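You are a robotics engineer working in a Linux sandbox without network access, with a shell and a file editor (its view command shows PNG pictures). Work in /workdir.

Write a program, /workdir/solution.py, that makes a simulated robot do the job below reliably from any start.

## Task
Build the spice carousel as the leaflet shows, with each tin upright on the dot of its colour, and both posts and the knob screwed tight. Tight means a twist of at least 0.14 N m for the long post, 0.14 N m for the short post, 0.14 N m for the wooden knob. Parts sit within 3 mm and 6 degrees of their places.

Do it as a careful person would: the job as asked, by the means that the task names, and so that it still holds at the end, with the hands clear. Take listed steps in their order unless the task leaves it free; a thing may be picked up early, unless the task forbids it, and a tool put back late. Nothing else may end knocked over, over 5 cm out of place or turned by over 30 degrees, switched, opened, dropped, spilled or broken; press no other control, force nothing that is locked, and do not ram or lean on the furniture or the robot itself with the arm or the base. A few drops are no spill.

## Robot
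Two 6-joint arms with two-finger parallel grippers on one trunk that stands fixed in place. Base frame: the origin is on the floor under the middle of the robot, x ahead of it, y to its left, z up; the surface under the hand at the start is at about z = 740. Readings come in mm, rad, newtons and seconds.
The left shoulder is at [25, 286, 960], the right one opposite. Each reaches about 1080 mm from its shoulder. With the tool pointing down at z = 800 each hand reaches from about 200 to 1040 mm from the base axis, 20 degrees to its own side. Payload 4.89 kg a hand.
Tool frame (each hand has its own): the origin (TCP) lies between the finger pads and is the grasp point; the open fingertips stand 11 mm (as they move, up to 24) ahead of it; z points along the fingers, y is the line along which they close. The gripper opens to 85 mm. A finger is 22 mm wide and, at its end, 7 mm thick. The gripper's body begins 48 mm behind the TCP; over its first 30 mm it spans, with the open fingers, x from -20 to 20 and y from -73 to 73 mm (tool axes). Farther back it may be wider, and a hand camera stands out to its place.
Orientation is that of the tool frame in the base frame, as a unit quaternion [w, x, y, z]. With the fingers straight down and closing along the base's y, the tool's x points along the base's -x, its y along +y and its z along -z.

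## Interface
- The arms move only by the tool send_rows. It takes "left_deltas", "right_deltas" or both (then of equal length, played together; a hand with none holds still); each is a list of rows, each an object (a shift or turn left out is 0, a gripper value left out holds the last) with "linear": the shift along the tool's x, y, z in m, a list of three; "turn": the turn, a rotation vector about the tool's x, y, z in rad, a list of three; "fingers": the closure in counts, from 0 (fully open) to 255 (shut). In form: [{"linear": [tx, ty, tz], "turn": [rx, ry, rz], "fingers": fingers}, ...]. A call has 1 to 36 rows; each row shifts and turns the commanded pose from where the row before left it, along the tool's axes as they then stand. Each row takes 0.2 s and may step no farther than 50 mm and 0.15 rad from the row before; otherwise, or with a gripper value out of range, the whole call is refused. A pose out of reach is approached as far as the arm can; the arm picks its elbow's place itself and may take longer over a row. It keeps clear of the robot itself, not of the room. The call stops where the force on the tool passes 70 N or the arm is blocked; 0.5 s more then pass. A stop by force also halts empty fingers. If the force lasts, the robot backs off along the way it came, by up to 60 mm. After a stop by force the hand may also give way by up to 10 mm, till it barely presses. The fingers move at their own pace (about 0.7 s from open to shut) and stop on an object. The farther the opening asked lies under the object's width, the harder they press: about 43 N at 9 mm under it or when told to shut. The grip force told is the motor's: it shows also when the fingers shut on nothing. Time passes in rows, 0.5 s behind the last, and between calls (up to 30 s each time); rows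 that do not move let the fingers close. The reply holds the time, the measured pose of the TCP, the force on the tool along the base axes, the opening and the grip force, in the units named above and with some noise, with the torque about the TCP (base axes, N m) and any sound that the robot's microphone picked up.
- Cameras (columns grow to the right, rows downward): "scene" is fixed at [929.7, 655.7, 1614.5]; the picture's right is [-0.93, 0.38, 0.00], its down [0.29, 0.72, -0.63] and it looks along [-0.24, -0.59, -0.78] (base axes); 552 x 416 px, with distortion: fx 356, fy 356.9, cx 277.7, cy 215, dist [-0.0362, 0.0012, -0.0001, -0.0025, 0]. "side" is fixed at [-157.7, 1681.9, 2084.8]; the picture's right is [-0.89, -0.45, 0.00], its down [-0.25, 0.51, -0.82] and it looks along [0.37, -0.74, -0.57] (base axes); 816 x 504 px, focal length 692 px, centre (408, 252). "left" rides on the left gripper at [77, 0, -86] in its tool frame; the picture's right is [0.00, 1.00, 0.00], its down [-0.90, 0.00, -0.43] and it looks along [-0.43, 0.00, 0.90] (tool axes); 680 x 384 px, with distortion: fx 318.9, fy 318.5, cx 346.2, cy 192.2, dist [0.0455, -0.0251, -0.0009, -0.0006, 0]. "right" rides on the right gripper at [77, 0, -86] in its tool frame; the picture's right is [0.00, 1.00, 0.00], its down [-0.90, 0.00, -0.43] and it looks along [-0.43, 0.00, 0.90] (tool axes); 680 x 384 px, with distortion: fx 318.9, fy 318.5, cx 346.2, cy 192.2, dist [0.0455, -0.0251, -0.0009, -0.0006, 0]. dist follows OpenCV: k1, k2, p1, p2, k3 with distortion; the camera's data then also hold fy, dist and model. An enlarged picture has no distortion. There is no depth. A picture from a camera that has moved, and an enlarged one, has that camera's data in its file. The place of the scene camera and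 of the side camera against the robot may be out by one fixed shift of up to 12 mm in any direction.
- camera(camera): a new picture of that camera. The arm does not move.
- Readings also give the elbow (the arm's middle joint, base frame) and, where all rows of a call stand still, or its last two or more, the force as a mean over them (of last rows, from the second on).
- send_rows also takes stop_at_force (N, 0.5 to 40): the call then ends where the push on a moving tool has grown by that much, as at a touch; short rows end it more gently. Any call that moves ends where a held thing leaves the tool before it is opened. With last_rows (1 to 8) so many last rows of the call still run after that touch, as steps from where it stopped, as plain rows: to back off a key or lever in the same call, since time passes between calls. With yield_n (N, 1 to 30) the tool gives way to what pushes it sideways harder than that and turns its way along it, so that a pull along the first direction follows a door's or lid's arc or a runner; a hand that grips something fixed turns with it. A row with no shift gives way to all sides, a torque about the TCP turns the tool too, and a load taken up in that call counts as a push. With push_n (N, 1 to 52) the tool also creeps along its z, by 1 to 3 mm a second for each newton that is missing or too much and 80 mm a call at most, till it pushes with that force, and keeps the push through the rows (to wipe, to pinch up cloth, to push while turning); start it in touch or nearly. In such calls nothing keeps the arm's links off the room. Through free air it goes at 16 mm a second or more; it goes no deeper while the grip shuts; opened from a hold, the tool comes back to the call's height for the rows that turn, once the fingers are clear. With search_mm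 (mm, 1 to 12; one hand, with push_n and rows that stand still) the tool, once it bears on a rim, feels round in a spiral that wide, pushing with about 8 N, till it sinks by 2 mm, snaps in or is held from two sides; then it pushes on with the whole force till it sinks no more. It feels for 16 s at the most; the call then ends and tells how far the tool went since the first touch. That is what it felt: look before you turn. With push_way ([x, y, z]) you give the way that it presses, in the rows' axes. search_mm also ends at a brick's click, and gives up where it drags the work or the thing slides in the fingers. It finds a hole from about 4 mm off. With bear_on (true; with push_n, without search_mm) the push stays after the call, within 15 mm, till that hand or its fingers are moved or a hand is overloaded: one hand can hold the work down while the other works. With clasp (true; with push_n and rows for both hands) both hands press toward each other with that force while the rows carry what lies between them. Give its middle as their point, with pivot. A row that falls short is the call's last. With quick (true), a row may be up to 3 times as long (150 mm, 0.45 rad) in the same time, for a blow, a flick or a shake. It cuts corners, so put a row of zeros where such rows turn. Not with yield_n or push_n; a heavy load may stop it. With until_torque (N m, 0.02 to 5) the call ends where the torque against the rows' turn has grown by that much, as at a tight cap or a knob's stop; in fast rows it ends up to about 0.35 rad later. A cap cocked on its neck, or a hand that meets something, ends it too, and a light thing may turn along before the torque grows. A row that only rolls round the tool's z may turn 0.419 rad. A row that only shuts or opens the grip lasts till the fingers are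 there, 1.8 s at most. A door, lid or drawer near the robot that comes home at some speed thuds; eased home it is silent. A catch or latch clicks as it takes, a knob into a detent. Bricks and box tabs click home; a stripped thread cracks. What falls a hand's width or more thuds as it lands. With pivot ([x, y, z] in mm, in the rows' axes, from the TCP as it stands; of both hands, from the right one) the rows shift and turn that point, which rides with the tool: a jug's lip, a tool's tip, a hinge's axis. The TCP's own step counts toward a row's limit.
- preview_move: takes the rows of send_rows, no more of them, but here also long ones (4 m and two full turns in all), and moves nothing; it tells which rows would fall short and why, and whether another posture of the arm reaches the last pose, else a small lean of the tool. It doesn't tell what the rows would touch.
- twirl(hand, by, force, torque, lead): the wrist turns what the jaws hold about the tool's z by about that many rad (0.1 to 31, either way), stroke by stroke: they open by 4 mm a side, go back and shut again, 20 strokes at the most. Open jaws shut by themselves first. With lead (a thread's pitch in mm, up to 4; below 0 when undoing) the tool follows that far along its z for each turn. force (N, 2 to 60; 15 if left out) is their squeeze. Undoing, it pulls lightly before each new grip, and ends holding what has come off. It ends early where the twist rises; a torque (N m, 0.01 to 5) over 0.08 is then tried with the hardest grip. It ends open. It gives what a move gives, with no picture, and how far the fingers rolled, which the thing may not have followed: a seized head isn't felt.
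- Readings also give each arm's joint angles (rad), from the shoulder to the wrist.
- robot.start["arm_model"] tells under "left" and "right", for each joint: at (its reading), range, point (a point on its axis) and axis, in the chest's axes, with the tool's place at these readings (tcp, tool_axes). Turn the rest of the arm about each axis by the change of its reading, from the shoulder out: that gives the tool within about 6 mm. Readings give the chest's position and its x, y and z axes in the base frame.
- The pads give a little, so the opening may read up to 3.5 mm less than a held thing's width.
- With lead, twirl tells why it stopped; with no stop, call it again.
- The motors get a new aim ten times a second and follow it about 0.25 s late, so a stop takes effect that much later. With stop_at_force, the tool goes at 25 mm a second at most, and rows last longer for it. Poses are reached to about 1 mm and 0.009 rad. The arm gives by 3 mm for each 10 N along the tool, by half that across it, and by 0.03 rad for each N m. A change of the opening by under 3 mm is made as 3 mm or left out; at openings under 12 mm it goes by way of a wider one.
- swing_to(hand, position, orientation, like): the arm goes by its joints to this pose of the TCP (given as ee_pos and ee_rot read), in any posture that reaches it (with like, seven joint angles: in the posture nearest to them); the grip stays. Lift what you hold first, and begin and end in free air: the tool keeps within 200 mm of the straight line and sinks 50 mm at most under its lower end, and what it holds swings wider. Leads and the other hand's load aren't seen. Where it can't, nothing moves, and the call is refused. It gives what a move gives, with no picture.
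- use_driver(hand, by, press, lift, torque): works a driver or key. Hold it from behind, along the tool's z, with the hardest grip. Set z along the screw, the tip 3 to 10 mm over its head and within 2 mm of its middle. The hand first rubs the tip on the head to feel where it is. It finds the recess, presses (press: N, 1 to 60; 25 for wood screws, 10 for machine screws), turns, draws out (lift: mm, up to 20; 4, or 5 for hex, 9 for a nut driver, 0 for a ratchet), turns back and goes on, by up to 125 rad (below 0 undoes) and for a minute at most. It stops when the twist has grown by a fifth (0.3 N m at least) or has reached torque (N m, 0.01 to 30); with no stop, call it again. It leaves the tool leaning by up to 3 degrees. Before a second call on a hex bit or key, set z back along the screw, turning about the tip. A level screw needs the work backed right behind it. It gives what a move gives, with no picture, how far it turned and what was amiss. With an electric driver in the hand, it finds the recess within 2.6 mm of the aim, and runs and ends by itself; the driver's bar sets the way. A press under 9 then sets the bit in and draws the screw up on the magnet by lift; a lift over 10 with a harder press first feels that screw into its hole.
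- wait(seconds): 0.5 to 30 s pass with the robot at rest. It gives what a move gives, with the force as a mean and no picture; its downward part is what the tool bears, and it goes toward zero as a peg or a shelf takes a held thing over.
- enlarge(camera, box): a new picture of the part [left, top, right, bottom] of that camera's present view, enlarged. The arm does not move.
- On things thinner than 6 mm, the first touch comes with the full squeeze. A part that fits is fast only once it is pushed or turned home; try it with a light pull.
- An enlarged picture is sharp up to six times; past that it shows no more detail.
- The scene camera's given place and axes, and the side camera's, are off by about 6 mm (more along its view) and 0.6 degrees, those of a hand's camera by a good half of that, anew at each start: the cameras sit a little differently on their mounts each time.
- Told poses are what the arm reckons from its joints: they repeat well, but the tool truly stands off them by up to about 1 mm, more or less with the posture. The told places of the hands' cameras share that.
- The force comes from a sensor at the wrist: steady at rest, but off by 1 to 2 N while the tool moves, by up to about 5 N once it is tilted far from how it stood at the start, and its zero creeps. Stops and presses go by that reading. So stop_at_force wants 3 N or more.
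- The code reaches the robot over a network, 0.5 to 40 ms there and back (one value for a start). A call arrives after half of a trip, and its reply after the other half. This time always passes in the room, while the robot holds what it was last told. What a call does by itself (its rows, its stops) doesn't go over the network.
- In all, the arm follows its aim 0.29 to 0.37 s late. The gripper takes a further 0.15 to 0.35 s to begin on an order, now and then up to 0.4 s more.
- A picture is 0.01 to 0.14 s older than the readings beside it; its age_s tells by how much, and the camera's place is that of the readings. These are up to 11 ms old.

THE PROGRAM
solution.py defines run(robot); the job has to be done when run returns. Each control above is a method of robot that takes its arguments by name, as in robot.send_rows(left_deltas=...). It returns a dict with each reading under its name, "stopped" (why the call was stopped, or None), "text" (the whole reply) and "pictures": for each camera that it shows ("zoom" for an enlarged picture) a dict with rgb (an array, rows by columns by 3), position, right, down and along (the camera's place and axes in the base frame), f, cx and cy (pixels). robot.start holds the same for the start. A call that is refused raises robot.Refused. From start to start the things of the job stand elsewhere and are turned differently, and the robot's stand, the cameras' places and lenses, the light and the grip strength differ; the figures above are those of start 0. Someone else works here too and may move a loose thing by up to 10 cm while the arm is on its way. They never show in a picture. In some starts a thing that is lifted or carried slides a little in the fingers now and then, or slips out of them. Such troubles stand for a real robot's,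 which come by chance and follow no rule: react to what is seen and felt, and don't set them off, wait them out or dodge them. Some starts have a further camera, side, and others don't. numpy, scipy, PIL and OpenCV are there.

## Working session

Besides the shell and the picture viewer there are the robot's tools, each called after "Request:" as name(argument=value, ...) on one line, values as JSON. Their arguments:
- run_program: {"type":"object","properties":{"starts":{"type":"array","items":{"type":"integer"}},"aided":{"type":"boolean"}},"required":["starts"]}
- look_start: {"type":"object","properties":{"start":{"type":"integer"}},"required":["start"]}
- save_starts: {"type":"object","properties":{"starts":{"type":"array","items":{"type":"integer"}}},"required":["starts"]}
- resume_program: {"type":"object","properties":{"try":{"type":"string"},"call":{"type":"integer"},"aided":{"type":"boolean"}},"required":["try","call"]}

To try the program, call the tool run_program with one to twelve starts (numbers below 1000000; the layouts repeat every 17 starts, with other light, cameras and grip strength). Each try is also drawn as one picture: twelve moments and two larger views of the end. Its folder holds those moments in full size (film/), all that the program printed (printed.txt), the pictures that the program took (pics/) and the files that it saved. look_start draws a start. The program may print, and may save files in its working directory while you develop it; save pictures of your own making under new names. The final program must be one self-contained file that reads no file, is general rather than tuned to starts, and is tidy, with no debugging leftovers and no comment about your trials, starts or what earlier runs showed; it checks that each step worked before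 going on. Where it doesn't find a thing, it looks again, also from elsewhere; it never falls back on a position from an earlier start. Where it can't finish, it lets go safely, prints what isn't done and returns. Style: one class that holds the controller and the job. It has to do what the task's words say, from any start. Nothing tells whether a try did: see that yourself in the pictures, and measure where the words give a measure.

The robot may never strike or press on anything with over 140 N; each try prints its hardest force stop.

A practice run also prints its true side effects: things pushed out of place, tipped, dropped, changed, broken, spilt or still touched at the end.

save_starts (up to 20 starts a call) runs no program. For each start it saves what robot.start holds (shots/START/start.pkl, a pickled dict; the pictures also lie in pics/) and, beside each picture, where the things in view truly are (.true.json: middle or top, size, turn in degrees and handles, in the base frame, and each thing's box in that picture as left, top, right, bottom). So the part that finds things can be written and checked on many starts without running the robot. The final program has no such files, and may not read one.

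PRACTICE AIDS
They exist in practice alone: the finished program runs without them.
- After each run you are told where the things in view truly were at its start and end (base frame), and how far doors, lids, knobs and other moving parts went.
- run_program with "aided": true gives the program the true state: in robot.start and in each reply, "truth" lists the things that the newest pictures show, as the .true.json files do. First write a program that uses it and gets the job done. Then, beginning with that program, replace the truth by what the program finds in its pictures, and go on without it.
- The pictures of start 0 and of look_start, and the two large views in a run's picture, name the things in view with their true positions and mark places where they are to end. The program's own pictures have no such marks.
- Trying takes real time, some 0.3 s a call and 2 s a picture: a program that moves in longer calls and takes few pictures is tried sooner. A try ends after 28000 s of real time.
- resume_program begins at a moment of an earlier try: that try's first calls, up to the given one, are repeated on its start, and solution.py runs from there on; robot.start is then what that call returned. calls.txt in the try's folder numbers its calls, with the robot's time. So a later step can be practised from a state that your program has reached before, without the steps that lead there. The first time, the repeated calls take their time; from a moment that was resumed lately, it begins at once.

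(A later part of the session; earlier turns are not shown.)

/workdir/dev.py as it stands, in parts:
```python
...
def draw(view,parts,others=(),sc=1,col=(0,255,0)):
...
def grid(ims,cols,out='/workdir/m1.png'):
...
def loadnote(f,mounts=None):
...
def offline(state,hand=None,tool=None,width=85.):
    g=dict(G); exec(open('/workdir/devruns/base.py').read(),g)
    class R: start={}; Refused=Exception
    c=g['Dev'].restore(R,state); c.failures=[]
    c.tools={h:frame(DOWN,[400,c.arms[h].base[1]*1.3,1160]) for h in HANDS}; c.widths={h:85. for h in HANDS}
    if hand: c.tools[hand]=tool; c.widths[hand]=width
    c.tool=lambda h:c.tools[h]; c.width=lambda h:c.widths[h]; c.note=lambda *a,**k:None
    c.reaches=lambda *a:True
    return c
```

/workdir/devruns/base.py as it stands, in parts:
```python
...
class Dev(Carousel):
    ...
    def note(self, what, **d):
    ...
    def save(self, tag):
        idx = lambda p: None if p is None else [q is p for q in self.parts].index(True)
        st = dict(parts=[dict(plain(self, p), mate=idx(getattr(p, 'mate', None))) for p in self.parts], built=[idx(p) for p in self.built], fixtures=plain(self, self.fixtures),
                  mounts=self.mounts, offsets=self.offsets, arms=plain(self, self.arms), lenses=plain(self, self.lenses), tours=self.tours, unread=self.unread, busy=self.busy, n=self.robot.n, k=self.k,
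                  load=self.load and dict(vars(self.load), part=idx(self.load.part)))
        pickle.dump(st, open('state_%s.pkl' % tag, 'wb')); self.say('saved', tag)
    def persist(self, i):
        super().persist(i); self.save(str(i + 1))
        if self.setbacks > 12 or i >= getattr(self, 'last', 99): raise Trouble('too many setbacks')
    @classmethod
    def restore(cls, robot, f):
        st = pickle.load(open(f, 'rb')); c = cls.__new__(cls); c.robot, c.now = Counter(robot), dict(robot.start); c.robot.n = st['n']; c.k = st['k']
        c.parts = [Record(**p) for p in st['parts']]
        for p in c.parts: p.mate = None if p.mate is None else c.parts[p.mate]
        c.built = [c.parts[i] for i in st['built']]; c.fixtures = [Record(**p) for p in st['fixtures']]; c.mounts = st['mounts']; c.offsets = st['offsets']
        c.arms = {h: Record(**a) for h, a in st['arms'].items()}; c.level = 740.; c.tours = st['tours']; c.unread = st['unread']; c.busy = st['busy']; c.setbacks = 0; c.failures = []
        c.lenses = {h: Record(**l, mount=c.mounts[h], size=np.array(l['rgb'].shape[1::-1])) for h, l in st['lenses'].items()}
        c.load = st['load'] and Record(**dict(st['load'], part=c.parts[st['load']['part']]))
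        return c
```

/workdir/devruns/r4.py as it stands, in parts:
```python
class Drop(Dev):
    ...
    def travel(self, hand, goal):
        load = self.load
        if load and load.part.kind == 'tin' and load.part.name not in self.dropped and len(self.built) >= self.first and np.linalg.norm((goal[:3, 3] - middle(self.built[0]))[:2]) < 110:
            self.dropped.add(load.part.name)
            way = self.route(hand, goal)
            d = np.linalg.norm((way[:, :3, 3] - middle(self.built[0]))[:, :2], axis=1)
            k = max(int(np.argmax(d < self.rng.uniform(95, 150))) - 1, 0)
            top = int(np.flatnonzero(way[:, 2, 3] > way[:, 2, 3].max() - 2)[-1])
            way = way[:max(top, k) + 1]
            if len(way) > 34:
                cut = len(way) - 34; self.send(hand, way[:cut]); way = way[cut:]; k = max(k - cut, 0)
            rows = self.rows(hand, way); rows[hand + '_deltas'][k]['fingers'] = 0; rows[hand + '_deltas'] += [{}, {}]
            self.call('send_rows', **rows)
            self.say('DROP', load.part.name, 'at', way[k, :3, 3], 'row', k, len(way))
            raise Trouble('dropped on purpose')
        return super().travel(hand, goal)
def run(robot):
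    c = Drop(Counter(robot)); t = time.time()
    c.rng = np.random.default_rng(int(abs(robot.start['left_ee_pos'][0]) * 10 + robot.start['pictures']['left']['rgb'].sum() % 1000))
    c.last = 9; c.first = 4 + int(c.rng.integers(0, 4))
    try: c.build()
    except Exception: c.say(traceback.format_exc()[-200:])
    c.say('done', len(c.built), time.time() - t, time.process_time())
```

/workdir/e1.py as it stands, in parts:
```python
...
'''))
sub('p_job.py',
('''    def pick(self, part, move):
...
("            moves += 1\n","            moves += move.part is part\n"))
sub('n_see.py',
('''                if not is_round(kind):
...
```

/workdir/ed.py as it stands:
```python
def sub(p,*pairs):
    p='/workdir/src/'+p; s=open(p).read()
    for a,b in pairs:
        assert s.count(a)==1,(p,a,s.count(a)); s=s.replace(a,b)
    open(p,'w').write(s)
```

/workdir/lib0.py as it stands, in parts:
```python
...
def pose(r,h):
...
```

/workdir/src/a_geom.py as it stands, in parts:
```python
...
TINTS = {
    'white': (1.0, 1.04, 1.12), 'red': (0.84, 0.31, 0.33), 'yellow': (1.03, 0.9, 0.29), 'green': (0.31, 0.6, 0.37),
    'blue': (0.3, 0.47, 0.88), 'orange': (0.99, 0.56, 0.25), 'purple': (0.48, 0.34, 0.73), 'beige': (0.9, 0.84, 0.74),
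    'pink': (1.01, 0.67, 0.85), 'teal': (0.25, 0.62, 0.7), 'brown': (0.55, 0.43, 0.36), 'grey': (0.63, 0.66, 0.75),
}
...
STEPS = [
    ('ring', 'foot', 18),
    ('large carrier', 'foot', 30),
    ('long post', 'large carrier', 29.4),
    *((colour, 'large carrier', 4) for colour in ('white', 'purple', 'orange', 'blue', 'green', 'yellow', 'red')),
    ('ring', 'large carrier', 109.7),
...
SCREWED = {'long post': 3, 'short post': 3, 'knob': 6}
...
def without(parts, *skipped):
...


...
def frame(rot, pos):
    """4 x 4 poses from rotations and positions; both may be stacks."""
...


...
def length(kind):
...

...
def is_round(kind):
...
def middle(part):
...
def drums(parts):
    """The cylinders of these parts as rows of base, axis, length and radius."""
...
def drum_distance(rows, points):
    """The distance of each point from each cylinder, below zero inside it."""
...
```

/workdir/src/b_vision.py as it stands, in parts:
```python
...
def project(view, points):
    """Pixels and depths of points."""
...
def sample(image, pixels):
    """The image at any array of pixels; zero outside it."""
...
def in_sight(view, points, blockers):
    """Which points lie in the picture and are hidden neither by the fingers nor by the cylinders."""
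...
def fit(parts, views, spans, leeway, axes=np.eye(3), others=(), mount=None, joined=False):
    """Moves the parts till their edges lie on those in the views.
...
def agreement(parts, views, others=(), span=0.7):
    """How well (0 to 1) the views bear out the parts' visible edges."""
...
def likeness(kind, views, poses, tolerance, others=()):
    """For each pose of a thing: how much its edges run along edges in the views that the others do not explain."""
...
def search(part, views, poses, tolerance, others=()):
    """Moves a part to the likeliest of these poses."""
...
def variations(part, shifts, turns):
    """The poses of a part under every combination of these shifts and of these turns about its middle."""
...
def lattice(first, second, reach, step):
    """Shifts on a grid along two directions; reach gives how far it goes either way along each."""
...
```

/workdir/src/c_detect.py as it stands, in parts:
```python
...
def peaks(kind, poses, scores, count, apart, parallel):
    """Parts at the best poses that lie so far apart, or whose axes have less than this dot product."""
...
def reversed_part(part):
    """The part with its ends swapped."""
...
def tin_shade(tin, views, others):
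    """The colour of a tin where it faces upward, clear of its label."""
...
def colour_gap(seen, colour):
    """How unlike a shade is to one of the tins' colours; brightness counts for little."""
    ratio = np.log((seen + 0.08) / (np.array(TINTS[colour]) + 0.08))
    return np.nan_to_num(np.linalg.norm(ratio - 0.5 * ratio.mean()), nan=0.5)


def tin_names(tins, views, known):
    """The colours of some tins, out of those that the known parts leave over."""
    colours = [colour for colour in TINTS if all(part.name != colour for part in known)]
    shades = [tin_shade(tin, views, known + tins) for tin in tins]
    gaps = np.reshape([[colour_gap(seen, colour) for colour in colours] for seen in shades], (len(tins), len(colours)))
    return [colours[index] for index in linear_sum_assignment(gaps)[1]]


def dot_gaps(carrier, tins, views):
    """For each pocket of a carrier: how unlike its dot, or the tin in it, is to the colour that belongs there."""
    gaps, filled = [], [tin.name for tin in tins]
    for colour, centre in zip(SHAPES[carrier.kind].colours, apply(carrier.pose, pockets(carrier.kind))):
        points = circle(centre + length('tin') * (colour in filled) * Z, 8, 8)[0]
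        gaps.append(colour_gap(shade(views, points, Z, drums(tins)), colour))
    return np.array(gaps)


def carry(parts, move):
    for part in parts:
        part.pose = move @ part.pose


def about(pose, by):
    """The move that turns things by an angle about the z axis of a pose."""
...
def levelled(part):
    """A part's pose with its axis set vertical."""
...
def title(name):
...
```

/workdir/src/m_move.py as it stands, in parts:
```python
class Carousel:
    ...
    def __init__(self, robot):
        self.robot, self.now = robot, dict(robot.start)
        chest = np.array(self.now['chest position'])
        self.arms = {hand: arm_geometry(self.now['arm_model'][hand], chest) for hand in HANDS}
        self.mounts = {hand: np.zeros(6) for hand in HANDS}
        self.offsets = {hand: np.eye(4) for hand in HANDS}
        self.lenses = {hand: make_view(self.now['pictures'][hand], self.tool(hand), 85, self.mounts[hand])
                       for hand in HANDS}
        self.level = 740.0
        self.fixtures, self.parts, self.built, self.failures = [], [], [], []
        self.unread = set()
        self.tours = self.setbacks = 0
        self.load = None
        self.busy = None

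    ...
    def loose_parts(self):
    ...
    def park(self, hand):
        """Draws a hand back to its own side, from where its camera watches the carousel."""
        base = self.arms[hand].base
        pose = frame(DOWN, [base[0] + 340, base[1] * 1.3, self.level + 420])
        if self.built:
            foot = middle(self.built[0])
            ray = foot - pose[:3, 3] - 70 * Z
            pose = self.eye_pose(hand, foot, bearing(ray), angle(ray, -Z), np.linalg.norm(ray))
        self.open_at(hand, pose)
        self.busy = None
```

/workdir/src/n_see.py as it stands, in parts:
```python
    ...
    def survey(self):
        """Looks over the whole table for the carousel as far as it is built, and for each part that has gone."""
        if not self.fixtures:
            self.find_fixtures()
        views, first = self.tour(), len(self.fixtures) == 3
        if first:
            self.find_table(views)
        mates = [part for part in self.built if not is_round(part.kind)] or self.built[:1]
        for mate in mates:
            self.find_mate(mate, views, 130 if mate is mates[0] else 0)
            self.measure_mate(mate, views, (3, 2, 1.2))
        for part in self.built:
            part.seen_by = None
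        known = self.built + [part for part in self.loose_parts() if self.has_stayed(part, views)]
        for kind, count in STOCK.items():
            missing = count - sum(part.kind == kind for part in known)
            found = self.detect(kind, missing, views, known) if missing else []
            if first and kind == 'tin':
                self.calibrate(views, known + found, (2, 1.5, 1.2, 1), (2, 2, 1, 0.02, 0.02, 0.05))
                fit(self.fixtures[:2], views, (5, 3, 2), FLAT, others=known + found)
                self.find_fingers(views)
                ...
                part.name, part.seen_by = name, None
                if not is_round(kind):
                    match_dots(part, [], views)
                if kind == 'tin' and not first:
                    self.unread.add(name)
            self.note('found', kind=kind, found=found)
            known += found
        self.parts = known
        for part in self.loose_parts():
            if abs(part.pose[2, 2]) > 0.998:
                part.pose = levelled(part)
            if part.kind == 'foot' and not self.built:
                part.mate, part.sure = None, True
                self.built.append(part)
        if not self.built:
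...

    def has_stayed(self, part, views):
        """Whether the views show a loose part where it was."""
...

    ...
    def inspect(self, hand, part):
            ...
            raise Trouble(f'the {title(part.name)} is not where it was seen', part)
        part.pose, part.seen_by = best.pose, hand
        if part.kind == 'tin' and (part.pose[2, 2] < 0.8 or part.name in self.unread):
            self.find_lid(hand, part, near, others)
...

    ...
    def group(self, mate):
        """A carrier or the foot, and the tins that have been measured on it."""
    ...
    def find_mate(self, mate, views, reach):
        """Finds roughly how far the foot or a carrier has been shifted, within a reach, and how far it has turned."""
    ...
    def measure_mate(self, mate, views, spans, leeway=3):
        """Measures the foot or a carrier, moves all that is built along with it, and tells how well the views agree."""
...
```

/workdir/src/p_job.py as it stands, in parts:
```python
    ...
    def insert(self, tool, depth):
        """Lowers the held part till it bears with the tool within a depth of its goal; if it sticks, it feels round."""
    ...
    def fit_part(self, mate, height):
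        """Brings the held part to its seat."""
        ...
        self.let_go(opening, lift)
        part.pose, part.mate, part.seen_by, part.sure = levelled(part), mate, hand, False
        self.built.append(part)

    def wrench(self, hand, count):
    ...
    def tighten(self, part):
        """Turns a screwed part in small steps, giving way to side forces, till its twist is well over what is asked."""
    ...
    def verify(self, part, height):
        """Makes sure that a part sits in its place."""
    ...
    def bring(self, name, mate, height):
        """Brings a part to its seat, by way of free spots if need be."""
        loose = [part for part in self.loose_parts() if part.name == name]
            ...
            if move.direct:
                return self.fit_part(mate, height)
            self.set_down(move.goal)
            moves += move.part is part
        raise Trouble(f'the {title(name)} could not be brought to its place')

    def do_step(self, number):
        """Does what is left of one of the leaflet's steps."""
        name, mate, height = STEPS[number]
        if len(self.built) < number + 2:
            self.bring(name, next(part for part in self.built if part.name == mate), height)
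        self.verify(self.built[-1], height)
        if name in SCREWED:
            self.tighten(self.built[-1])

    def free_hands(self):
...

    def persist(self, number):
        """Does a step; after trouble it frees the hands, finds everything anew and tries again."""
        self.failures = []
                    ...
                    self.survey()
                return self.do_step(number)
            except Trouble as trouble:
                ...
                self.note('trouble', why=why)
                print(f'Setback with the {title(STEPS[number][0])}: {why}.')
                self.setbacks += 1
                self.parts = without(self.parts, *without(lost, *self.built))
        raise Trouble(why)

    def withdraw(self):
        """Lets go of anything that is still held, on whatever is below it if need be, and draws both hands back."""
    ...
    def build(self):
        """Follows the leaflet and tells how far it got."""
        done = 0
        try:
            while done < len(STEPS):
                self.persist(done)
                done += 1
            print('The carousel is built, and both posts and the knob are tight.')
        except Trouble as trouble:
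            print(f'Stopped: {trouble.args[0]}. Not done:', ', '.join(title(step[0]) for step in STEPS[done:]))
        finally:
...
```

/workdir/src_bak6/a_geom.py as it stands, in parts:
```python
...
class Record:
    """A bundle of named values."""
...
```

```bash
cd /workdir; export OMP_NUM_THREADS=1 OPENBLAS_NUM_THREADS=1; awk -F'[][ s]' '$3>=2040 && $3<=2900' runs/026_start13/log.txt | grep -E "plan|trouble|found|lid" | cut -c1-130; grep -E "purple" runs/026_start10/log.txt | cut -c1-170;  cat > t31.py <<'EOF'
from dev import *
ims=[]
for s in (3,10):
    n=loadnote(glob.glob(f'runs/026_start{s}/n*_fallen.pkl')[0])
    ims+=[v.rgb[::-1,::-1,::-1].copy() for v in n.views[1::2]]
grid(ims,2)
EOF
python t31.py
```

```text
[1053 2046s]  found yellow 1.18 [488.  81. 762.] -0.01;
[1057 2060s] plan yellow left (60, 43.8, 2.4) [464.6   -2.71 739.98] cost 20.4 open 50 room 2.9
[1065 2077s] lid {'name': 'yellow', 'side': np.float64(-0.0)}
[1065 2077s] plan yellow left (60, 43.8, 2.4) [464.6   -2.71 739.98] cost 19.2 open 50 room 3.1
[1082 2119s] plan yellow left (0, 43.8, 0.0) direct cost 2.6 open 62 room 25.0
[1100 2146s] lid {'name': 'yellow', 'side': np.float64(-1.0)}
[1100 2146s] plan yellow left (135, 43.8, 2.0) [428.02  11.28 761.88] cost 24.9 open 62 room 25.0
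[1118 2193s] plan yellow left (60, 43.8, 1.5) [404.6   37.29 739.98] cost 15.8 open 62 room 13.5
[1127 2211s] lid {'name': 'yellow', 'side': np.float64(-0.0)}
[1127 2211s] plan yellow left (45, 43.8, 1.5) [404.6   37.29 739.98] cost 15.7 open 62 room 13.9
[1144 2259s] plan yellow left (0, 43.8, 0.0) direct cost 2.6 open 62 room 25.0
[1160 2289s] lid {'name': 'yellow', 'side': np.float64(-1.0)}
[1160 2289s] plan yellow left (135, 43.8, 2.0) [428.02  11.28 761.88] cost 32.8 open 62 room 25.0
[1177 2330s] plan yellow left (60, 43.8, 1.5) [404.6   37.29 739.98] cost 19.7 open 62 room 15.6
[1186 2348s] lid {'name': 'yellow', 'side': np.float64(0.0)}
[1186 2348s] plan yellow left (45, 43.8, 1.5) [404.6   37.29 739.98] cost 19.6 open 62 room 14.5
[1203 2397s] plan yellow left (0, 43.8, 0.0) direct cost 2.6 open 62 room 25.0
[1222 2431s] lid {'name': 'yellow', 'side': np.float64(-1.0)}
[1222 2431s] plan yellow left (135, 43.8, 2.0) [428.02  11.28 761.88] cost 40.8 open 62 room 25.0
[1239 2476s] plan yellow left (60, 43.8, 1.5) [404.6   37.29 739.98] cost 23.8 open 62 room 13.7
[1248 2495s] lid {'name': 'yellow', 'side': np.float64(-0.0)}
[1248 2495s] plan yellow left (45, 43.8, 1.5) [404.6   37.29 739.98] cost 23.7 open 62 room 13.7
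[1265 2545s] plan yellow left (0, 43.8, 0.0) direct cost 2.6 open 62 room 25.0
[1281 2575s] lid {'name': 'yellow', 'side': np.float64(-1.0)}
[1281 2575s] plan yellow left (135, 43.8, 2.0) [428.02  11.28 761.88] cost 48.8 open 62 room 25.0
[1298 2617s] plan yellow left (60, 43.8, 1.5) [404.6   37.29 739.98] cost 27.7 open 62 room 15.9
[1307 2637s] lid {'name': 'yellow', 'side': np.float64(-0.0)}
[1307 2637s] plan yellow left (60, 43.8, 1.5) [404.6   37.29 739.98] cost 27.7 open 62 room 14.6
[1322 2680s] trouble {'why': 'the yellow tin could not be brought to its place'}
[1386 2786s] plan yellow left (0, 43.8, 0.0) direct cost 3.3 open 62 room 25.0
[1407 2826s] lid {'name': 'yellow', 'side': np.float64(1.0)}
[1407 2826s] plan yellow left (0, 43.8, 0.0) direct cost 2.6 open 62 room 25.0
[1435 2877s] plan red left (0, 43.8, 0.0) direct cost 4.3 open 62 room 25.0
[1443 2890s] plan red left (0, 43.8, 0.0) direct cost 4.3 open 62 room 25.0
[72 87s]  found purple 1.20 [ 821. -141.  783.] 1.00; orange 1.18 [ 793. -215.  782.] 1.00; yellow 1.17 [608. -68. 783.] 1.00; blue 1.16 [ 504. -121.  773.] 1.00; red 1.1
[315 640s] plan purple right (0, 43.8, 0.0) direct cost 2.8 open 62 room 25.0
[323 651s]  inspect purple [ 1.1 -1.2  0.2] 0.0deg score 0.68 at [ 821.81 -141.83  782.76] az 1.000
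[323 651s] plan purple right (0, 43.8, 0.0) direct cost 2.8 open 62 room 25.0
[351 706s]  verify purple moved [ 2.8 -0.3  2.6] 2.5deg off seat [-0.03  1.12 -0.8 ] tilt 2.5 score 0.71
```

View /workdir/m1.png

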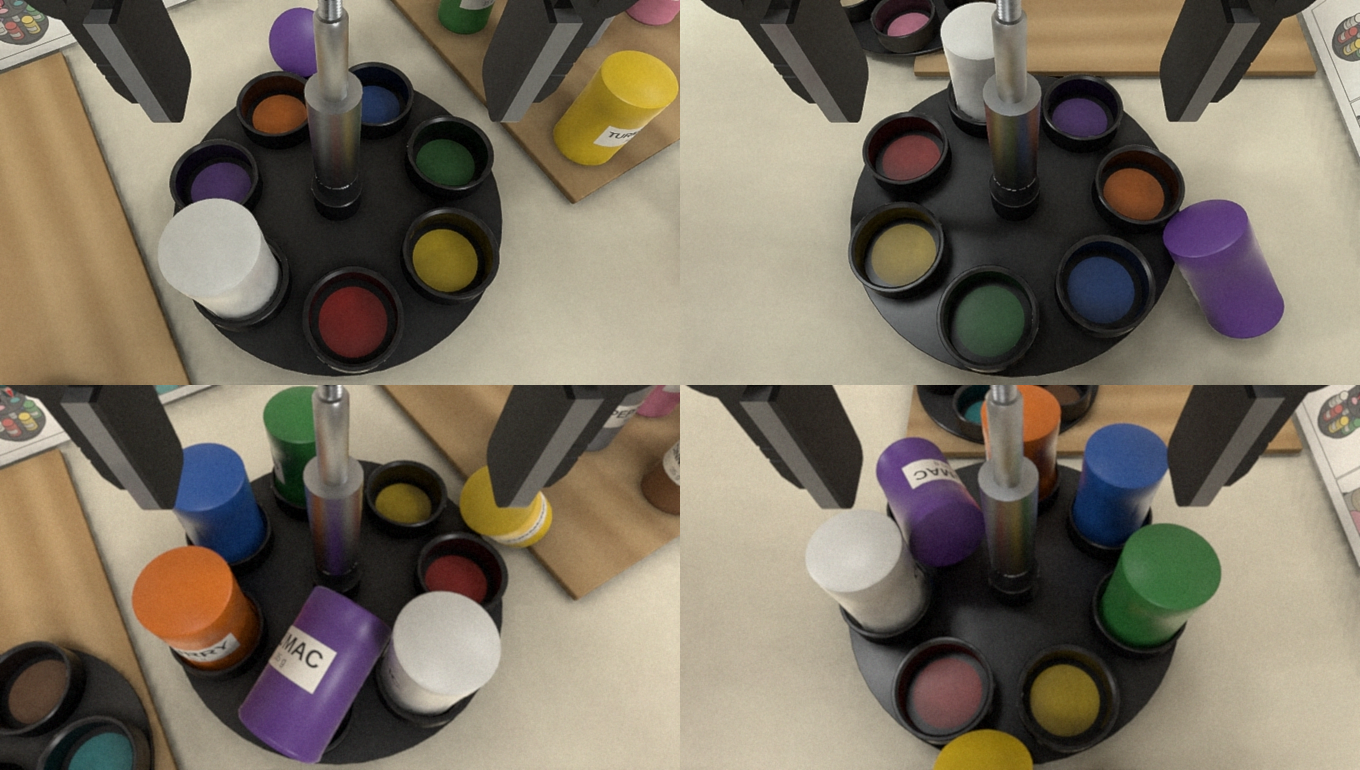

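```bash
cd /workdir; export OMP_NUM_THREADS=1 OPENBLAS_NUM_THREADS=1; cat > e2.py <<'EOF'
from ed import sub
sub('c_detect.py',
('''    ratio = np.log((seen + 0.08) / (np.array(TINTS[colour]) + 0.08))
    return np.nan_to_num(np.linalg.norm(ratio - 0.5 * ratio.mean()), nan=0.5)
''','''    ratio = np.log((seen + 0.08) / (np.array(TINTS[colour]) + 0.08))
    return np.nan_to_num(np.linalg.norm(ratio - 0.5 * ratio.mean(-1, keepdims=True), axis=-1), nan=0.5)


def fallen_tin(colour, views, known, foot):
    """A list with the tin of this colour if it lies on the known parts round the foot or leans on them, however."""
    spots = np.vstack([foot.pose[:3, 3] + z * Z + lattice(X, Y, (170, 170), 6) for z in range(22, 270, 6)])
    rows = drums(known)
    gaps = np.concatenate([drum_distance(rows, some).min(1) for some in np.array_split(spots, 40)])
    spots, votes, count = spots[(gaps > 12) & (gaps < 36)], 0, 2
    for view in views:
        alike = cv2.blur(np.float32(colour_gap(view.rgb / view.white, colour) < 0.5), (15, 15))
        seen = in_sight(view, spots, ())
        votes, count = votes + seen * sample(alike, project(view, spots)[0]), count + seen
    spots = spots[np.argsort(-votes / count)[:1500]]
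    turns = lattice(X, Y, (1.5, 1.5), 0.3)
    tin = Record(kind='tin', pose=frame(np.eye(3), -length('tin') / 2 * Z))
    poses = variations(tin, spots, turns[np.linalg.norm(turns, axis=1) < 1.6])
    others = [part for part in known if part.kind not in ('foot', 'large carrier', 'small carrier')]
    tries = peaks('tin', poses, likeness('tin', views, poses, 3.5, others), 12, 10, 0.85)
    for tin in tries:
        shifts = np.vstack([z * Z + lattice(X, Y, (6, 6), 3) for z in range(-6, 7, 3)])
        search(tin, views, variations(tin, shifts, lattice(*tin.pose[:3, :2].T, (0.21, 0.21), 0.1)), 1.8, others)
        fit([tin], views, (2.5, 2, 1.5, 1.2), (3, 3, 3, 0.07, 0.07, 0.07), others=known)
        tin.score = agreement([tin], views, known, 1.2) * (colour_gap(tin_shade(tin, views, known), colour) < 0.4)
    return [tin for tin in sorted(tries, key=lambda tin: -tin.score)[:1] if tin.score > 0.4]
'''))
sub('n_see.py',
('''        part.pose, part.seen_by = best.pose, hand
        if part.kind == 'tin' and (''','''        flipped = part.kind == 'tin' and best.pose[:3, 2] @ part.pose[:3, 2] < 0
        part.pose, part.seen_by = (reversed_part(best) if flipped else best).pose, hand
        if part.kind == 'tin' and ('''))
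EOF
python e2.py; cat > t32.py <<'EOF'
from dev import *
import time,sys
ims=[]
for f in sorted(glob.glob(f'runs/{sys.argv[1]}_start*/n*_fallen.pkl')):
    n=loadnote(f)
    print(f, n.lost, [(p.name, round(agreement([p], n.tour, n.parts, 1.2),2)) for p in n.built if p.kind=='tin'])
    gone=[p for p in n.built if p.kind=='tin' and agreement([p], n.tour, n.parts, 1.2)<0.25]
    known=[p for p in n.parts if p.name not in [g.name for g in gone]]
    found=[]
    for c in n.lost+[g.name for g in gone]:
        t=time.time(); r=fallen_tin(c,n.tour,known,n.built[0])
        print('  ',c,[(round(p.score,2),middle(p).round(),p.pose[:3,2]) for p in r],round(time.time()-t))
        found+=r
    ims+=[draw(v,found,known)[::-1,::-1] for v in n.views[1::2]]
    for c in [p for p in n.built if p.kind=='tin' and p not in []][:1]:
        r=fallen_tin(c.name,n.tour,[p for p in known if p.name!=c.name]+found,n.built[0]); print('   seated',c.name,middle(c).round(),[(round(p.score,2),middle(p).round(),p.pose[:3,2]) for p in r])
    for c in ('beige','grey'):
        q=[p for p in known if p.name==c]
        r=fallen_tin(c,n.tour,known+found,n.built[0]); print('   absent',c,[(round(p.score,2),middle(p).round(),p.pose[:3,2]) for p in r])
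grid([cv2.resize(i,None,fx=.7,fy=.7) for i in ims],4)
EOF
/usr/bin/time -f %MkB python t32.py 026
```

```text
bash: /usr/bin/time: No such file or directory
```

```bash
cd /workdir; export OMP_NUM_THREADS=1 OPENBLAS_NUM_THREADS=1; echo "import resource; print(resource.getrusage(0).ru_maxrss//1000,'MB')" >> t32.py; python t32.py 026
```

```text
runs/026_start10/n204_fallen.pkl ['yellow'] [('white', 0.58), ('purple', 0.19), ('orange', 0.62), ('blue', 0.57), ('green', 0.67)]
   yellow [(np.float64(0.67), array([643., -13., 779.]), array([-0.01,  0.64,  0.77]))] 6
   purple [(np.float64(0.52), array([607., 153., 811.]), array([ 0.44, -0.86,  0.24]))] 6
   seated white [583. 101. 808.] [(np.float64(0.6), array([583., 101., 808.]), array([0.  , 0.01, 1.  ]))]
   absent beige []
   absent grey []
runs/026_start2/n075_fallen.pkl ['white'] []
   white [] 6
   absent beige []
   absent grey []
runs/026_start3/n107_fallen.pkl ['purple'] [('white', 0.74)]
   purple [(np.float64(0.69), array([718., 121., 778.]), array([-0.52,  0.49,  0.7 ]))] 7
   seated white [578. 243. 807.] [(np.float64(0.75), array([579., 242., 806.]), array([-0.  ,  0.02,  1.  ]))]
   absent beige []
   absent grey []
386 MB
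```

```bash
cd /workdir; export OMP_NUM_THREADS=1 OPENBLAS_NUM_THREADS=1; cat > e3.py <<'EOF'
from ed import sub
sub('c_detect.py',
('''    """A list with the tin of this colour if it lies on the known parts round the foot or leans on them, however."""''',
 '''    """A list with the tin of this colour if it lies on the known parts round the foot, or leans on them."""'''),
('''    for tin in tries:
        shifts = np.vstack([z * Z + lattice(X, Y, (6, 6), 3) for z in range(-6, 7, 3)])
''','''    shifts = np.vstack([z * Z + lattice(X, Y, (6, 6), 3) for z in range(-6, 7, 3)])
    for tin in tries:
        tin.name, tin.seen_by = colour, None
'''))
sub('m_move.py',
("        self.unread = set()\n","        self.todo, self.unread = list(STEPS), set()\n"))
sub('n_see.py',
('''        mates = [part for part in self.built if not is_round(part.kind)] or self.built[:1]
        for mate in mates:
            self.find_mate(mate, views, 130 if mate is mates[0] else 0)
            self.measure_mate(mate, views, (3, 2, 1.2))
        for part in self.built:
            part.seen_by = None
        known =''','''        if self.built:
            self.find_built(views)
        known ='''),
('''                if kind == 'tin' and not first:
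                    self.unread.add(name)
''',''),
('''        self.parts = known
        for part in self.loose_parts():
''','''        if self.built:
            for colour in TINTS:
                if all(part.name != colour for part in known):
                    known += fallen_tin(colour, views, known, self.built[0])
                    self.note('found', found=[part for part in known if part.name == colour])
            self.unread |= {part.name for part in without(known, *self.parts) if part.kind == 'tin'}
        self.parts = known
        for part in self.loose_parts():
'''),
("                part.mate, part.sure = None, True\n","                part.mate, part.step, part.sure = None, None, True\n"),
('''    def has_stayed(self, part, views):''','''    def find_built(self, views):
        """Finds the carousel as far as it is built; a tin that has been knocked off its dot is to be fitted again."""
        mates = [part for part in self.built if not is_round(part.kind)] or self.built[:1]
        for mate in mates:
            self.find_mate(mate, views, 130 if mate is mates[0] else 0)
            self.measure_mate(mate, views, (3, 2, 1.2))
        for part in self.built:
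            part.seen_by = None
        self.note('seated', scores=[round(agreement([tin], views, self.parts, 1.2), 2) for tin in self.group(mates[-1])])
        if agreement(self.group(mates[-1]), views, self.parts, 1.2) > 0.35:
            for tin in self.group(mates[-1])[:0:-1]:
                if agreement([tin], views, self.parts, 1.2) < 0.3:
                    self.built = without(self.built, tin)
                    self.todo.insert(0, tin.step)

    def has_stayed(self, part, views):'''))
sub('p_job.py',
('''        part.pose, part.mate, part.seen_by, part.sure = levelled(part), mate, hand, False
        self.built.append(part)
''','''        part.pose, part.mate, part.seen_by, part.sure = levelled(part), mate, hand, False
'''),
('''        """Brings a part to its seat, by way of free spots if need be."""''','''        """Brings a part to its seat, by way of free spots if need be, and returns it."""'''),
('''                return self.fit_part(mate, height)
''','''                self.fit_part(mate, height)
                return part
'''),
('''    def do_step(self, number):
        """Does what is left of one of the leaflet's steps."""
        name, mate, height = STEPS[number]
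        if len(self.built) < number + 2:
            self.bring(name, next(part for part in self.built if part.name == mate), height)
        self.verify(self.built[-1], height)
        if name in SCREWED:
            self.tighten(self.built[-1])
''','''    def do_step(self, step):
        """Does what is left of one of the leaflet's steps."""
        name, mate, height = step
        part = next((part for part in self.built if part.step == step), None)
        if part is None:
            part = self.bring(name, next(part for part in self.built if part.name == mate), height)
            part.step = step
            self.built.append(part)
        self.verify(part, height)
        if name in SCREWED:
            self.tighten(part)
        self.todo.remove(step)
'''),
('''    def persist(self, number):
        """Does a step;''','''    def persist(self):
        """Does the next step;'''),
("return self.do_step(number)","return self.do_step(self.todo[0])"),
("title(STEPS[number][0])","title(self.todo[0][0])"),
('''*without(lost, *self.built))
        raise''','''*without(lost, *self.built))
                if self.setbacks > 30:
                    break
        raise'''),
('''        done = 0
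        try:
            while done < len(STEPS):
                self.persist(done)
                done += 1
''','''        try:
            while self.todo:
                self.persist()
'''),
("for step in STEPS[done:]","for step in self.todo"))
EOF
python e3.py
python - <<'EOF'
s=open('devruns/base.py').read()
s=s.replace("""    def persist(self, i):
        super().persist(i); self.save(str(i + 1))
""","""    def persist(self):
        super().persist(); i = len(STEPS) - len(self.todo) - 1; self.save(str(i + 1))
""").replace("tours=self.tours,","tours=self.tours, todo=self.todo,").replace("c.tours = st['tours'];","c.tours = st['tours']; c.todo = st['todo'];").replace("self.setbacks > 12","self.setbacks > 16")
open('devruns/base.py','w').write(s)
s=open('devruns/r4.py').read()
s=s.replace("self.rng.uniform(95, 150))) - 1","self.rng.uniform(70, 125))) + 0").replace("way = way[:max(top, k) + 1]","k = min(k, top) if d.min() < 125 and k else top\n            way = way[:max(top, k) + 1]")
s=s.replace("c.last = 9; c.first = 4 + int(c.rng.integers(0, 4))","c.last = 9; c.first = 5 + int(c.rng.integers(0, 3))")
open('devruns/r4.py','w').write(s)
EOF
python build.py && python lint.py; python build.py devruns/base.py devruns/r4.py; sed -n '/def survey/,/def has_stayed/p' src/n_see.py
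```

```text
shadow .straight_edges y
shadow .likeness y
shadow .hand_spheres y
shadow .Carousel.tour y
shadow .Carousel.measure_load y
    def survey(self):
        """Looks over the whole table for the carousel as far as it is built, and for each part that has gone."""
        if not self.fixtures:
            self.find_fixtures()
        views, first = self.tour(), len(self.fixtures) == 3
        if first:
            self.find_table(views)
        if self.built:
            self.find_built(views)
        known = self.built + [part for part in self.loose_parts() if self.has_stayed(part, views)]
        for kind, count in STOCK.items():
            missing = count - sum(part.kind == kind for part in known)
            found = self.detect(kind, missing, views, known) if missing else []
            if first and kind == 'tin':
                self.calibrate(views, known + found, (2, 1.5, 1.2, 1), (2, 2, 1, 0.02, 0.02, 0.05))
                fit(self.fixtures[:2], views, (5, 3, 2), FLAT, others=known + found)
                self.find_fingers(views)
            for part, name in zip(found, tin_names(found, views, known) if kind == 'tin' else [kind] * count):
                part.name, part.seen_by = name, None
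                if not is_round(kind):
                    match_dots(part, [], views)
            self.note('found', kind=kind, found=found)
            known += found
        if self.built:
            for colour in TINTS:
                if all(part.name != colour for part in known):
                    known += fallen_tin(colour, views, known, self.built[0])
                    self.note('found', found=[part for part in known if part.name == colour])
            self.unread |= {part.name for part in without(known, *self.parts) if part.kind == 'tin'}
        self.parts = known
        for part in self.loose_parts():
            if abs(part.pose[2, 2]) > 0.998:
                part.pose = levelled(part)
            if part.kind == 'foot' and not self.built:
                part.mate, part.step, part.sure = None, None, True
                self.built.append(part)
        if not self.built:
            raise Trouble('the foot is not in sight')
        self.park(HANDS[0])

    def find_built(self, views):
        """Finds the carousel as far as it is built; a tin that has been knocked off its dot is to be fitted again."""
        mates = [part for part in self.built if not is_round(part.kind)] or self.built[:1]
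        for mate in mates:
            self.find_mate(mate, views, 130 if mate is mates[0] else 0)
            self.measure_mate(mate, views, (3, 2, 1.2))
        for part in self.built:
            part.seen_by = None
        self.note('seated', scores=[round(agreement([tin], views, self.parts, 1.2), 2) for tin in self.group(mates[-1])])
        if agreement(self.group(mates[-1]), views, self.parts, 1.2) > 0.35:
            for tin in self.group(mates[-1])[:0:-1]:
                if agreement([tin], views, self.parts, 1.2) < 0.3:
                    self.built = without(self.built, tin)
                    self.todo.insert(0, tin.step)

    def has_stayed(self, part, views):
```

Request:
run_program(starts=[1,5,8,11,12,14])

```text
start 1: the program ran to its end; ended at 2545 s after 1316 calls; force stops 0; side effects: none; picture: runs/027_start1/film.png
truly, at the start (base frame, mm): carousel foot middle [769.0, 199.0, 775.0], turned -152.0 degrees; bearing ring middle [797.0, 389.0, 755.0], turned 85.0 degrees; red spice tin middle [495.0, -97.0, 775.0], turned -46.0 degrees; yellow spice tin middle [608.0, 31.0, 784.0], turned -90.0 degrees; green spice tin middle [756.0, 31.0, 784.0], turned -90.0 degrees; blue spice tin middle [470.0, -189.0, 775.0], turned 176.0 degrees; orange spice tin middle [756.0, -117.0, 784.0], turned -90.0 degrees; purple spice tin middle [756.0, -43.0, 784.0], turned -90.0 degrees; white spice tin middle [684.0, -290.0, 762.0], turned -175.0 degrees; large carrier middle [786.0, 578.0, 762.0], turned -90.0 degrees; bearing ring middle [507.0, 534.0, 746.0], turned -169.0 degrees; pink spice tin middle [682.0, -117.0, 784.0], turned -90.0 degrees; teal spice tin middle [689.0, 43.0, 784.0], turned 100.0 degrees; brown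 spice tin middle [500.0, -15.0, 775.0], turned 24.0 degrees; grey spice tin middle [682.0, -43.0, 784.0], turned -90.0 degrees; beige spice tin middle [756.0, -191.0, 784.0], turned -90.0 degrees
truly, at the end (base frame, mm): carousel foot middle [769.0, 199.0, 775.0], turned -152.0 degrees; bearing ring middle [769.0, 199.0, 764.0], turned 68.0 degrees; red spice tin middle [703.0, 238.0, 809.0], turned 51.0 degrees; yellow spice tin middle [698.0, 173.0, 809.0], turned -118.0 degrees; green spice tin middle [745.0, 129.0, 809.0], turned 54.0 degrees; blue spice tin middle [810.0, 136.0, 809.0], turned 87.0 degrees; orange spice tin middle [843.0, 193.0, 809.0], turned -14.0 degrees; purple spice tin middle [821.0, 253.0, 809.0], turned -65.0 degrees; white spice tin middle [758.0, 272.0, 809.0], turned -29.0 degrees; large carrier middle [769.0, 199.0, 783.0], turned -121.0 degrees; bearing ring middle [507.0, 534.0, 746.0], turned -169.0 degrees; pink spice tin middle [682.0, -117.0, 784.0], turned -90.0 degrees; teal spice tin middle [689.0, 43.0, 784.0], turned 100.0 degrees; brown spice tin middle [500.0, -15.0, 775.0], turned 24.0 degrees; grey spice tin middle [682.0, -43.0, 784.0], turned -90.0 degrees; beige spice tin middle [756.0, -191.0, 784.0], turned -90.0 degrees
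Setback with the long post: the long post has slipped out of the fingers.
The long post is tight at 0.20 N m.
Setback with the purple tin: the purple tin has been moved.
Setback with the purple tin: dropped on purpose.
Setback with the orange tin: dropped on purpose.
Setback with the blue tin: dropped on purpose.
Setback with the green tin: dropped on purpose.
Setback with the yellow tin: dropped on purpose.
Setback with the red tin: dropped on purpose.
Stopped: too many setbacks. Not done: ring, small carrier, short post, beige tin, grey tin, brown tin, teal tin, pink tin, knob

start 5: the program ran to its end; ended at 2011 s after 1000 calls; force stops 0; side effects: none; picture: runs/027_start5/film.png
truly, at the start (base frame, mm): carousel foot middle [757.0, 42.0, 775.0], turned 10.0 degrees; bearing ring middle [850.0, 256.0, 755.0], turned -150.0 degrees; red spice tin middle [549.0, -230.0, 775.0], turned -50.0 degrees; yellow spice tin middle [658.0, -119.0, 784.0], turned -90.0 degrees; green spice tin middle [806.0, -119.0, 784.0], turned -90.0 degrees; blue spice tin middle [658.0, -267.0, 784.0], turned -90.0 degrees; orange spice tin middle [738.0, -294.0, 784.0], turned -10.0 degrees; purple spice tin middle [810.0, -234.0, 784.0], turned 164.0 degrees; white spice tin middle [738.0, -436.0, 762.0], turned 176.0 degrees; large carrier middle [910.0, 459.0, 762.0], turned 3.0 degrees; bearing ring middle [614.0, 494.0, 755.0], turned 86.0 degrees; pink spice tin middle [899.0, -446.0, 762.0], turned 169.0 degrees; teal spice tin middle [729.0, -96.0, 784.0], turned -168.0 degrees; brown spice tin middle [540.0, -359.0, 775.0], turned 136.0 degrees; grey spice tin middle [732.0, -193.0, 784.0], turned -90.0 degrees; beige spice tin middle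 [822.0, -335.0, 784.0], turned -161.0 degrees
truly, at the end (base frame, mm): carousel foot middle [757.0, 41.0, 775.0], turned 10.0 degrees; bearing ring middle [757.0, 41.0, 764.0], turned -168.0 degrees; red spice tin middle [722.0, -26.0, 809.0], turned -71.0 degrees; yellow spice tin middle [786.0, -27.0, 809.0], turned 67.0 degrees; green spice tin middle [829.0, 21.0, 809.0], turned 56.0 degrees; blue spice tin middle [817.0, 87.0, 809.0], turned 107.0 degrees; orange spice tin middle [760.0, 116.0, 809.0], turned 41.0 degrees; purple spice tin middle [699.0, 88.0, 809.0], turned -144.0 degrees; white spice tin middle [684.0, 27.0, 809.0], turned -59.0 degrees; large carrier middle [757.0, 41.0, 783.0], turned -27.0 degrees; bearing ring middle [614.0, 494.0, 755.0], turned 86.0 degrees; pink spice tin middle [899.0, -446.0, 762.0], turned 169.0 degrees; teal spice tin middle [727.0, -100.0, 784.0], turned -168.0 degrees; brown spice tin middle [540.0, -359.0, 775.0], turned 136.0 degrees; grey spice tin middle [732.0, -193.0, 784.0], turned -90.0 degrees; beige spice tin middle [822.0, -335.0, 784.0], turned -161.0 degrees
The long post is tight at 0.20 N m.
Setback with the blue tin: dropped on purpose.
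Setback with the green tin: dropped on purpose.
Setback with the yellow tin: dropped on purpose.
Setback with the red tin: dropped on purpose.
Stopped: too many setbacks. Not done: ring, small carrier, short post, beige tin, grey tin, brown tin, teal tin, pink tin, knob

start 8: the program ran to its end; ended at 2113 s after 1090 calls; force stops 0; side effects: none; picture: runs/027_start8/film.png
truly, at the start (base frame, mm): carousel foot middle [570.0, 9.0, 775.0], turned -137.0 degrees; bearing ring middle [674.0, 214.0, 755.0], turned -22.0 degrees; red spice tin middle [414.0, -253.0, 762.0], turned 89.0 degrees; yellow spice tin middle [508.0, -169.0, 784.0], turned -90.0 degrees; green spice tin middle [656.0, -169.0, 784.0], turned -90.0 degrees; blue spice tin middle [310.0, -254.0, 775.0], turned 95.0 degrees; orange spice tin middle [763.0, -251.0, 784.0], turned -94.0 degrees; purple spice tin middle [692.0, -235.0, 784.0], turned 178.0 degrees; white spice tin middle [582.0, -391.0, 784.0], turned -90.0 degrees; large carrier middle [686.0, 378.0, 762.0], turned -90.0 degrees; bearing ring middle [382.0, 219.0, 746.0], turned -42.0 degrees; pink spice tin middle [582.0, -317.0, 784.0], turned -90.0 degrees; teal spice tin middle [586.0, -146.0, 784.0], turned -91.0 degrees; brown spice tin middle [513.0, -361.0, 784.0], turned -18.0 degrees; grey spice tin middle [582.0, -243.0, 784.0], turned -90.0 degrees; beige spice tin middle [666.0, -417.0, 784.0], turned 148.0 degrees
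truly, at the end (base frame, mm): carousel foot middle [570.0, 9.0, 775.0], turned -137.0 degrees; bearing ring middle [570.0, 9.0, 764.0], turned -41.0 degrees; red spice tin middle [199.0, 52.0, 762.0], turned -179.0 degrees; yellow spice tin middle [498.0, -8.0, 809.0], turned 30.0 degrees; green spice tin middle [537.0, -59.0, 809.0], turned -13.0 degrees; blue spice tin middle [603.0, -58.0, 809.0], turned 43.0 degrees; orange spice tin middle [642.0, -8.0, 809.0], turned -76.0 degrees; purple spice tin middle [627.0, 55.0, 809.0], turned -154.0 degrees; white spice tin middle [568.0, 84.0, 809.0], turned 18.0 degrees; large carrier middle [570.0, 9.0, 783.0], turned -128.0 degrees; bearing ring middle [382.0, 219.0, 746.0], turned -42.0 degrees; pink spice tin middle [582.0, -317.0, 784.0], turned -90.0 degrees; teal spice tin middle [586.0, -146.0, 784.0], turned -91.0 degrees; brown spice tin middle [513.0, -361.0, 784.0], turned -18.0 degrees; grey spice tin middle [582.0, -243.0, 784.0], turned -90.0 degrees; beige spice tin middle [666.0, -417.0, 784.0], turned 148.0 degrees
The long post is tight at 0.21 N m.
Setback with the orange tin: dropped on purpose.
Setback with the blue tin: dropped on purpose.
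Setback with the green tin: dropped on purpose.
Setback with the yellow tin: dropped on purpose.
Setback with the red tin: the right hand has no clear way.
Setback with the red tin: dropped on purpose.

start 11: the program ran to its end; ended at 2131 s after 1065 calls; force stops 0; side effects: sc tin red on the floor; picture: runs/027_start11/film.png
truly, at the start (base frame, mm): carousel foot middle [686.0, 147.0, 775.0], turned 83.0 degrees; bearing ring middle [784.0, 332.0, 755.0], turned 28.0 degrees; red spice tin middle [451.0, -146.0, 775.0], turned 149.0 degrees; yellow spice tin middle [608.0, -19.0, 784.0], turned -90.0 degrees; green spice tin middle [756.0, -19.0, 784.0], turned -90.0 degrees; blue spice tin middle [618.0, -217.0, 784.0], turned -160.0 degrees; orange spice tin middle [804.0, -163.0, 784.0], turned -177.0 degrees; purple spice tin middle [756.0, -93.0, 784.0], turned -90.0 degrees; white spice tin middle [682.0, -241.0, 784.0], turned -90.0 degrees; large carrier middle [783.0, 525.0, 762.0], turned -90.0 degrees; bearing ring middle [464.0, 533.0, 746.0], turned 151.0 degrees; pink spice tin middle [682.0, -167.0, 784.0], turned -90.0 degrees; teal spice tin middle [682.0, -19.0, 784.0], turned -90.0 degrees; brown spice tin middle [474.0, -65.0, 775.0], turned 55.0 degrees; grey spice tin middle [663.0, -94.0, 784.0], turned 163.0 degrees; beige spice tin middle [804.0, -350.0, 762.0], turned -5.0 degrees
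truly, at the end (base frame, mm): carousel foot middle [686.0, 147.0, 775.0], turned 83.0 degrees; bearing ring middle [687.0, 148.0, 764.0], turned 17.0 degrees; red spice tin middle [-21.0, 304.0, 22.0], turned -175.0 degrees; yellow spice tin middle [617.0, 125.0, 809.0], turned -126.0 degrees; green spice tin middle [662.0, 78.0, 809.0], turned 35.0 degrees; blue spice tin middle [724.0, 82.0, 809.0], turned 180.0 degrees; orange spice tin middle [760.0, 137.0, 809.0], turned 150.0 degrees; purple spice tin middle [740.0, 199.0, 809.0], turned -36.0 degrees; white spice tin middle [680.0, 221.0, 809.0], turned 16.0 degrees; large carrier middle [687.0, 147.0, 783.0], turned -124.0 degrees; bearing ring middle [464.0, 533.0, 746.0], turned 151.0 degrees; pink spice tin middle [682.0, -167.0, 784.0], turned -90.0 degrees; teal spice tin middle [677.0, -26.0, 784.0], turned -95.0 degrees; brown spice tin middle [474.0, -65.0, 775.0], turned 55.0 degrees; grey spice tin middle [663.0, -94.0, 784.0], turned 163.0 degrees; beige spice tin middle [804.0, -350.0, 762.0], turned -5.0 degrees
The long post is tight at 0.21 N m.
Setback with the orange tin: dropped on purpose.
Setback with the blue tin: dropped on purpose.
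Setback with the green tin: dropped on purpose.
Setback with the yellow tin: dropped on purpose.
Setback with the red tin: dropped on purpose.

start 12: the program ran to its end; ended at 2155 s after 1089 calls; force stops 0; side effects: none; picture: runs/027_start12/film.png
truly, at the start (base frame, mm): carousel foot middle [703.0, 69.0, 775.0], turned 87.0 degrees; bearing ring middle [786.0, 209.0, 755.0], turned -64.0 degrees; red spice tin middle [459.0, -189.0, 775.0], turned 14.0 degrees; yellow spice tin middle [524.0, -116.0, 784.0], turned 134.0 degrees; green spice tin middle [706.0, -119.0, 784.0], turned -90.0 degrees; blue spice tin middle [558.0, -267.0, 784.0], turned -90.0 degrees; orange spice tin middle [786.0, -184.0, 784.0], turned -77.0 degrees; purple spice tin middle [706.0, -193.0, 784.0], turned -90.0 degrees; white spice tin middle [680.0, -447.0, 762.0], turned 3.0 degrees; large carrier middle [736.0, 428.0, 762.0], turned -90.0 degrees; bearing ring middle [528.0, 474.0, 755.0], turned 54.0 degrees; pink spice tin middle [494.0, -443.0, 762.0], turned -24.0 degrees; teal spice tin middle [630.0, -108.0, 784.0], turned 173.0 degrees; brown spice tin middle [390.0, -274.0, 775.0], turned 82.0 degrees; grey spice tin middle [632.0, -193.0, 784.0], turned -90.0 degrees; beige spice tin middle [696.0, -333.0, 784.0], turned 85.0 degrees
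truly, at the end (base frame, mm): carousel foot middle [703.0, 69.0, 775.0], turned 87.0 degrees; bearing ring middle [703.0, 70.0, 764.0], turned -72.0 degrees; red spice tin middle [634.0, 100.0, 809.0], turned 8.0 degrees; yellow spice tin middle [635.0, 36.0, 809.0], turned -128.0 degrees; green spice tin middle [687.0, -3.0, 809.0], turned -74.0 degrees; blue spice tin middle [751.0, 11.0, 809.0], turned -4.0 degrees; orange spice tin middle [778.0, 69.0, 809.0], turned -40.0 degrees; purple spice tin middle [750.0, 129.0, 809.0], turned -126.0 degrees; white spice tin middle [685.0, 141.0, 809.0], turned 121.0 degrees; large carrier middle [703.0, 69.0, 783.0], turned -115.0 degrees; bearing ring middle [528.0, 474.0, 755.0], turned 54.0 degrees; pink spice tin middle [494.0, -443.0, 762.0], turned -24.0 degrees; teal spice tin middle [630.0, -108.0, 784.0], turned 173.0 degrees; brown spice tin middle [390.0, -274.0, 775.0], turned 82.0 degrees; grey spice tin middle [632.0, -193.0, 784.0], turned -90.0 degrees; beige spice tin middle [696.0, -333.0, 784.0], turned 85.0 degrees
The long post is tight at 0.26 N m.
Setback with the orange tin: dropped on purpose.
Setback with the blue tin: dropped on purpose.
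Setback with the green tin: dropped on purpose.
Setback with the yellow tin: dropped on purpose.
Setback with the red tin: dropped on purpose.
Stopped: too many setbacks. Not done: ring, small carrier, short post, beige tin, grey tin, brown tin, teal tin, pink tin, knob

start 14: the program ran to its end; ended at 2640 s after 1281 calls; force stops 0; side effects: sc tin orange was dropped, not set down; sc tin yellow was dropped, not set down; sc tin green was dropped, not set down; sc tin red was dropped, not set down; picture: runs/027_start14/film.png
truly, at the start (base frame, mm): carousel foot middle [697.0, 149.0, 775.0], turned 154.0 degrees; bearing ring middle [818.0, 296.0, 755.0], turned -90.0 degrees; red spice tin middle [514.0, -87.0, 762.0], turned 94.0 degrees; yellow spice tin middle [608.0, -19.0, 784.0], turned -90.0 degrees; green spice tin middle [762.0, -48.0, 784.0], turned 1.0 degrees; blue spice tin middle [608.0, -188.0, 784.0], turned -31.0 degrees; orange spice tin middle [787.0, -171.0, 784.0], turned 96.0 degrees; purple spice tin middle [860.0, -86.0, 784.0], turned -168.0 degrees; white spice tin middle [627.0, -351.0, 762.0], turned -5.0 degrees; large carrier middle [770.0, 515.0, 762.0], turned -91.0 degrees; bearing ring middle [583.0, 587.0, 755.0], turned 74.0 degrees; pink spice tin middle [682.0, -167.0, 784.0], turned -90.0 degrees; teal spice tin middle [682.0, -19.0, 784.0], turned -90.0 degrees; brown spice tin middle [451.0, -123.0, 775.0], turned 41.0 degrees; grey spice tin middle [666.0, -84.0, 784.0], turned 0.0 degrees; beige spice tin middle [756.0, -241.0, 784.0], turned -90.0 degrees
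truly, at the end (base frame, mm): carousel foot middle [697.0, 149.0, 775.0], turned 154.0 degrees; bearing ring middle [697.0, 149.0, 764.0], turned -99.0 degrees; red spice tin middle [635.0, 190.0, 809.0], turned 127.0 degrees; yellow spice tin middle [627.0, 126.0, 809.0], turned -59.0 degrees; green spice tin middle [669.0, 79.0, 809.0], turned -88.0 degrees; blue spice tin middle [735.0, 83.0, 809.0], turned 104.0 degrees; orange spice tin middle [771.0, 138.0, 809.0], turned 60.0 degrees; purple spice tin middle [752.0, 201.0, 809.0], turned -131.0 degrees; white spice tin middle [692.0, 224.0, 809.0], turned 44.0 degrees; large carrier middle [698.0, 149.0, 783.0], turned -124.0 degrees; bearing ring middle [583.0, 587.0, 755.0], turned 74.0 degrees; pink spice tin middle [682.0, -167.0, 784.0], turned -90.0 degrees; teal spice tin middle [674.0, -28.0, 784.0], turned -95.0 degrees; brown spice tin middle [451.0, -123.0, 775.0], turned 41.0 degrees; grey spice tin middle [666.0, -84.0, 784.0], turned 0.0 degrees; beige spice tin middle [756.0, -241.0, 784.0], turned -90.0 degrees
Setback with the long post: the long post has slipped out of the fingers.
The long post is tight at 0.21 N m.
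Setback with the orange tin: dropped on purpose.
Setback with the blue tin: dropped on purpose.
Setback with the green tin: dropped on purpose.
Setback with the yellow tin: dropped on purpose.
Setback with the red tin: dropped on purpose.
Stopped: too many setbacks. Not done: ring, small carrier, short post, beige tin, grey tin, brown tin, teal tin, pink tin, knob
```

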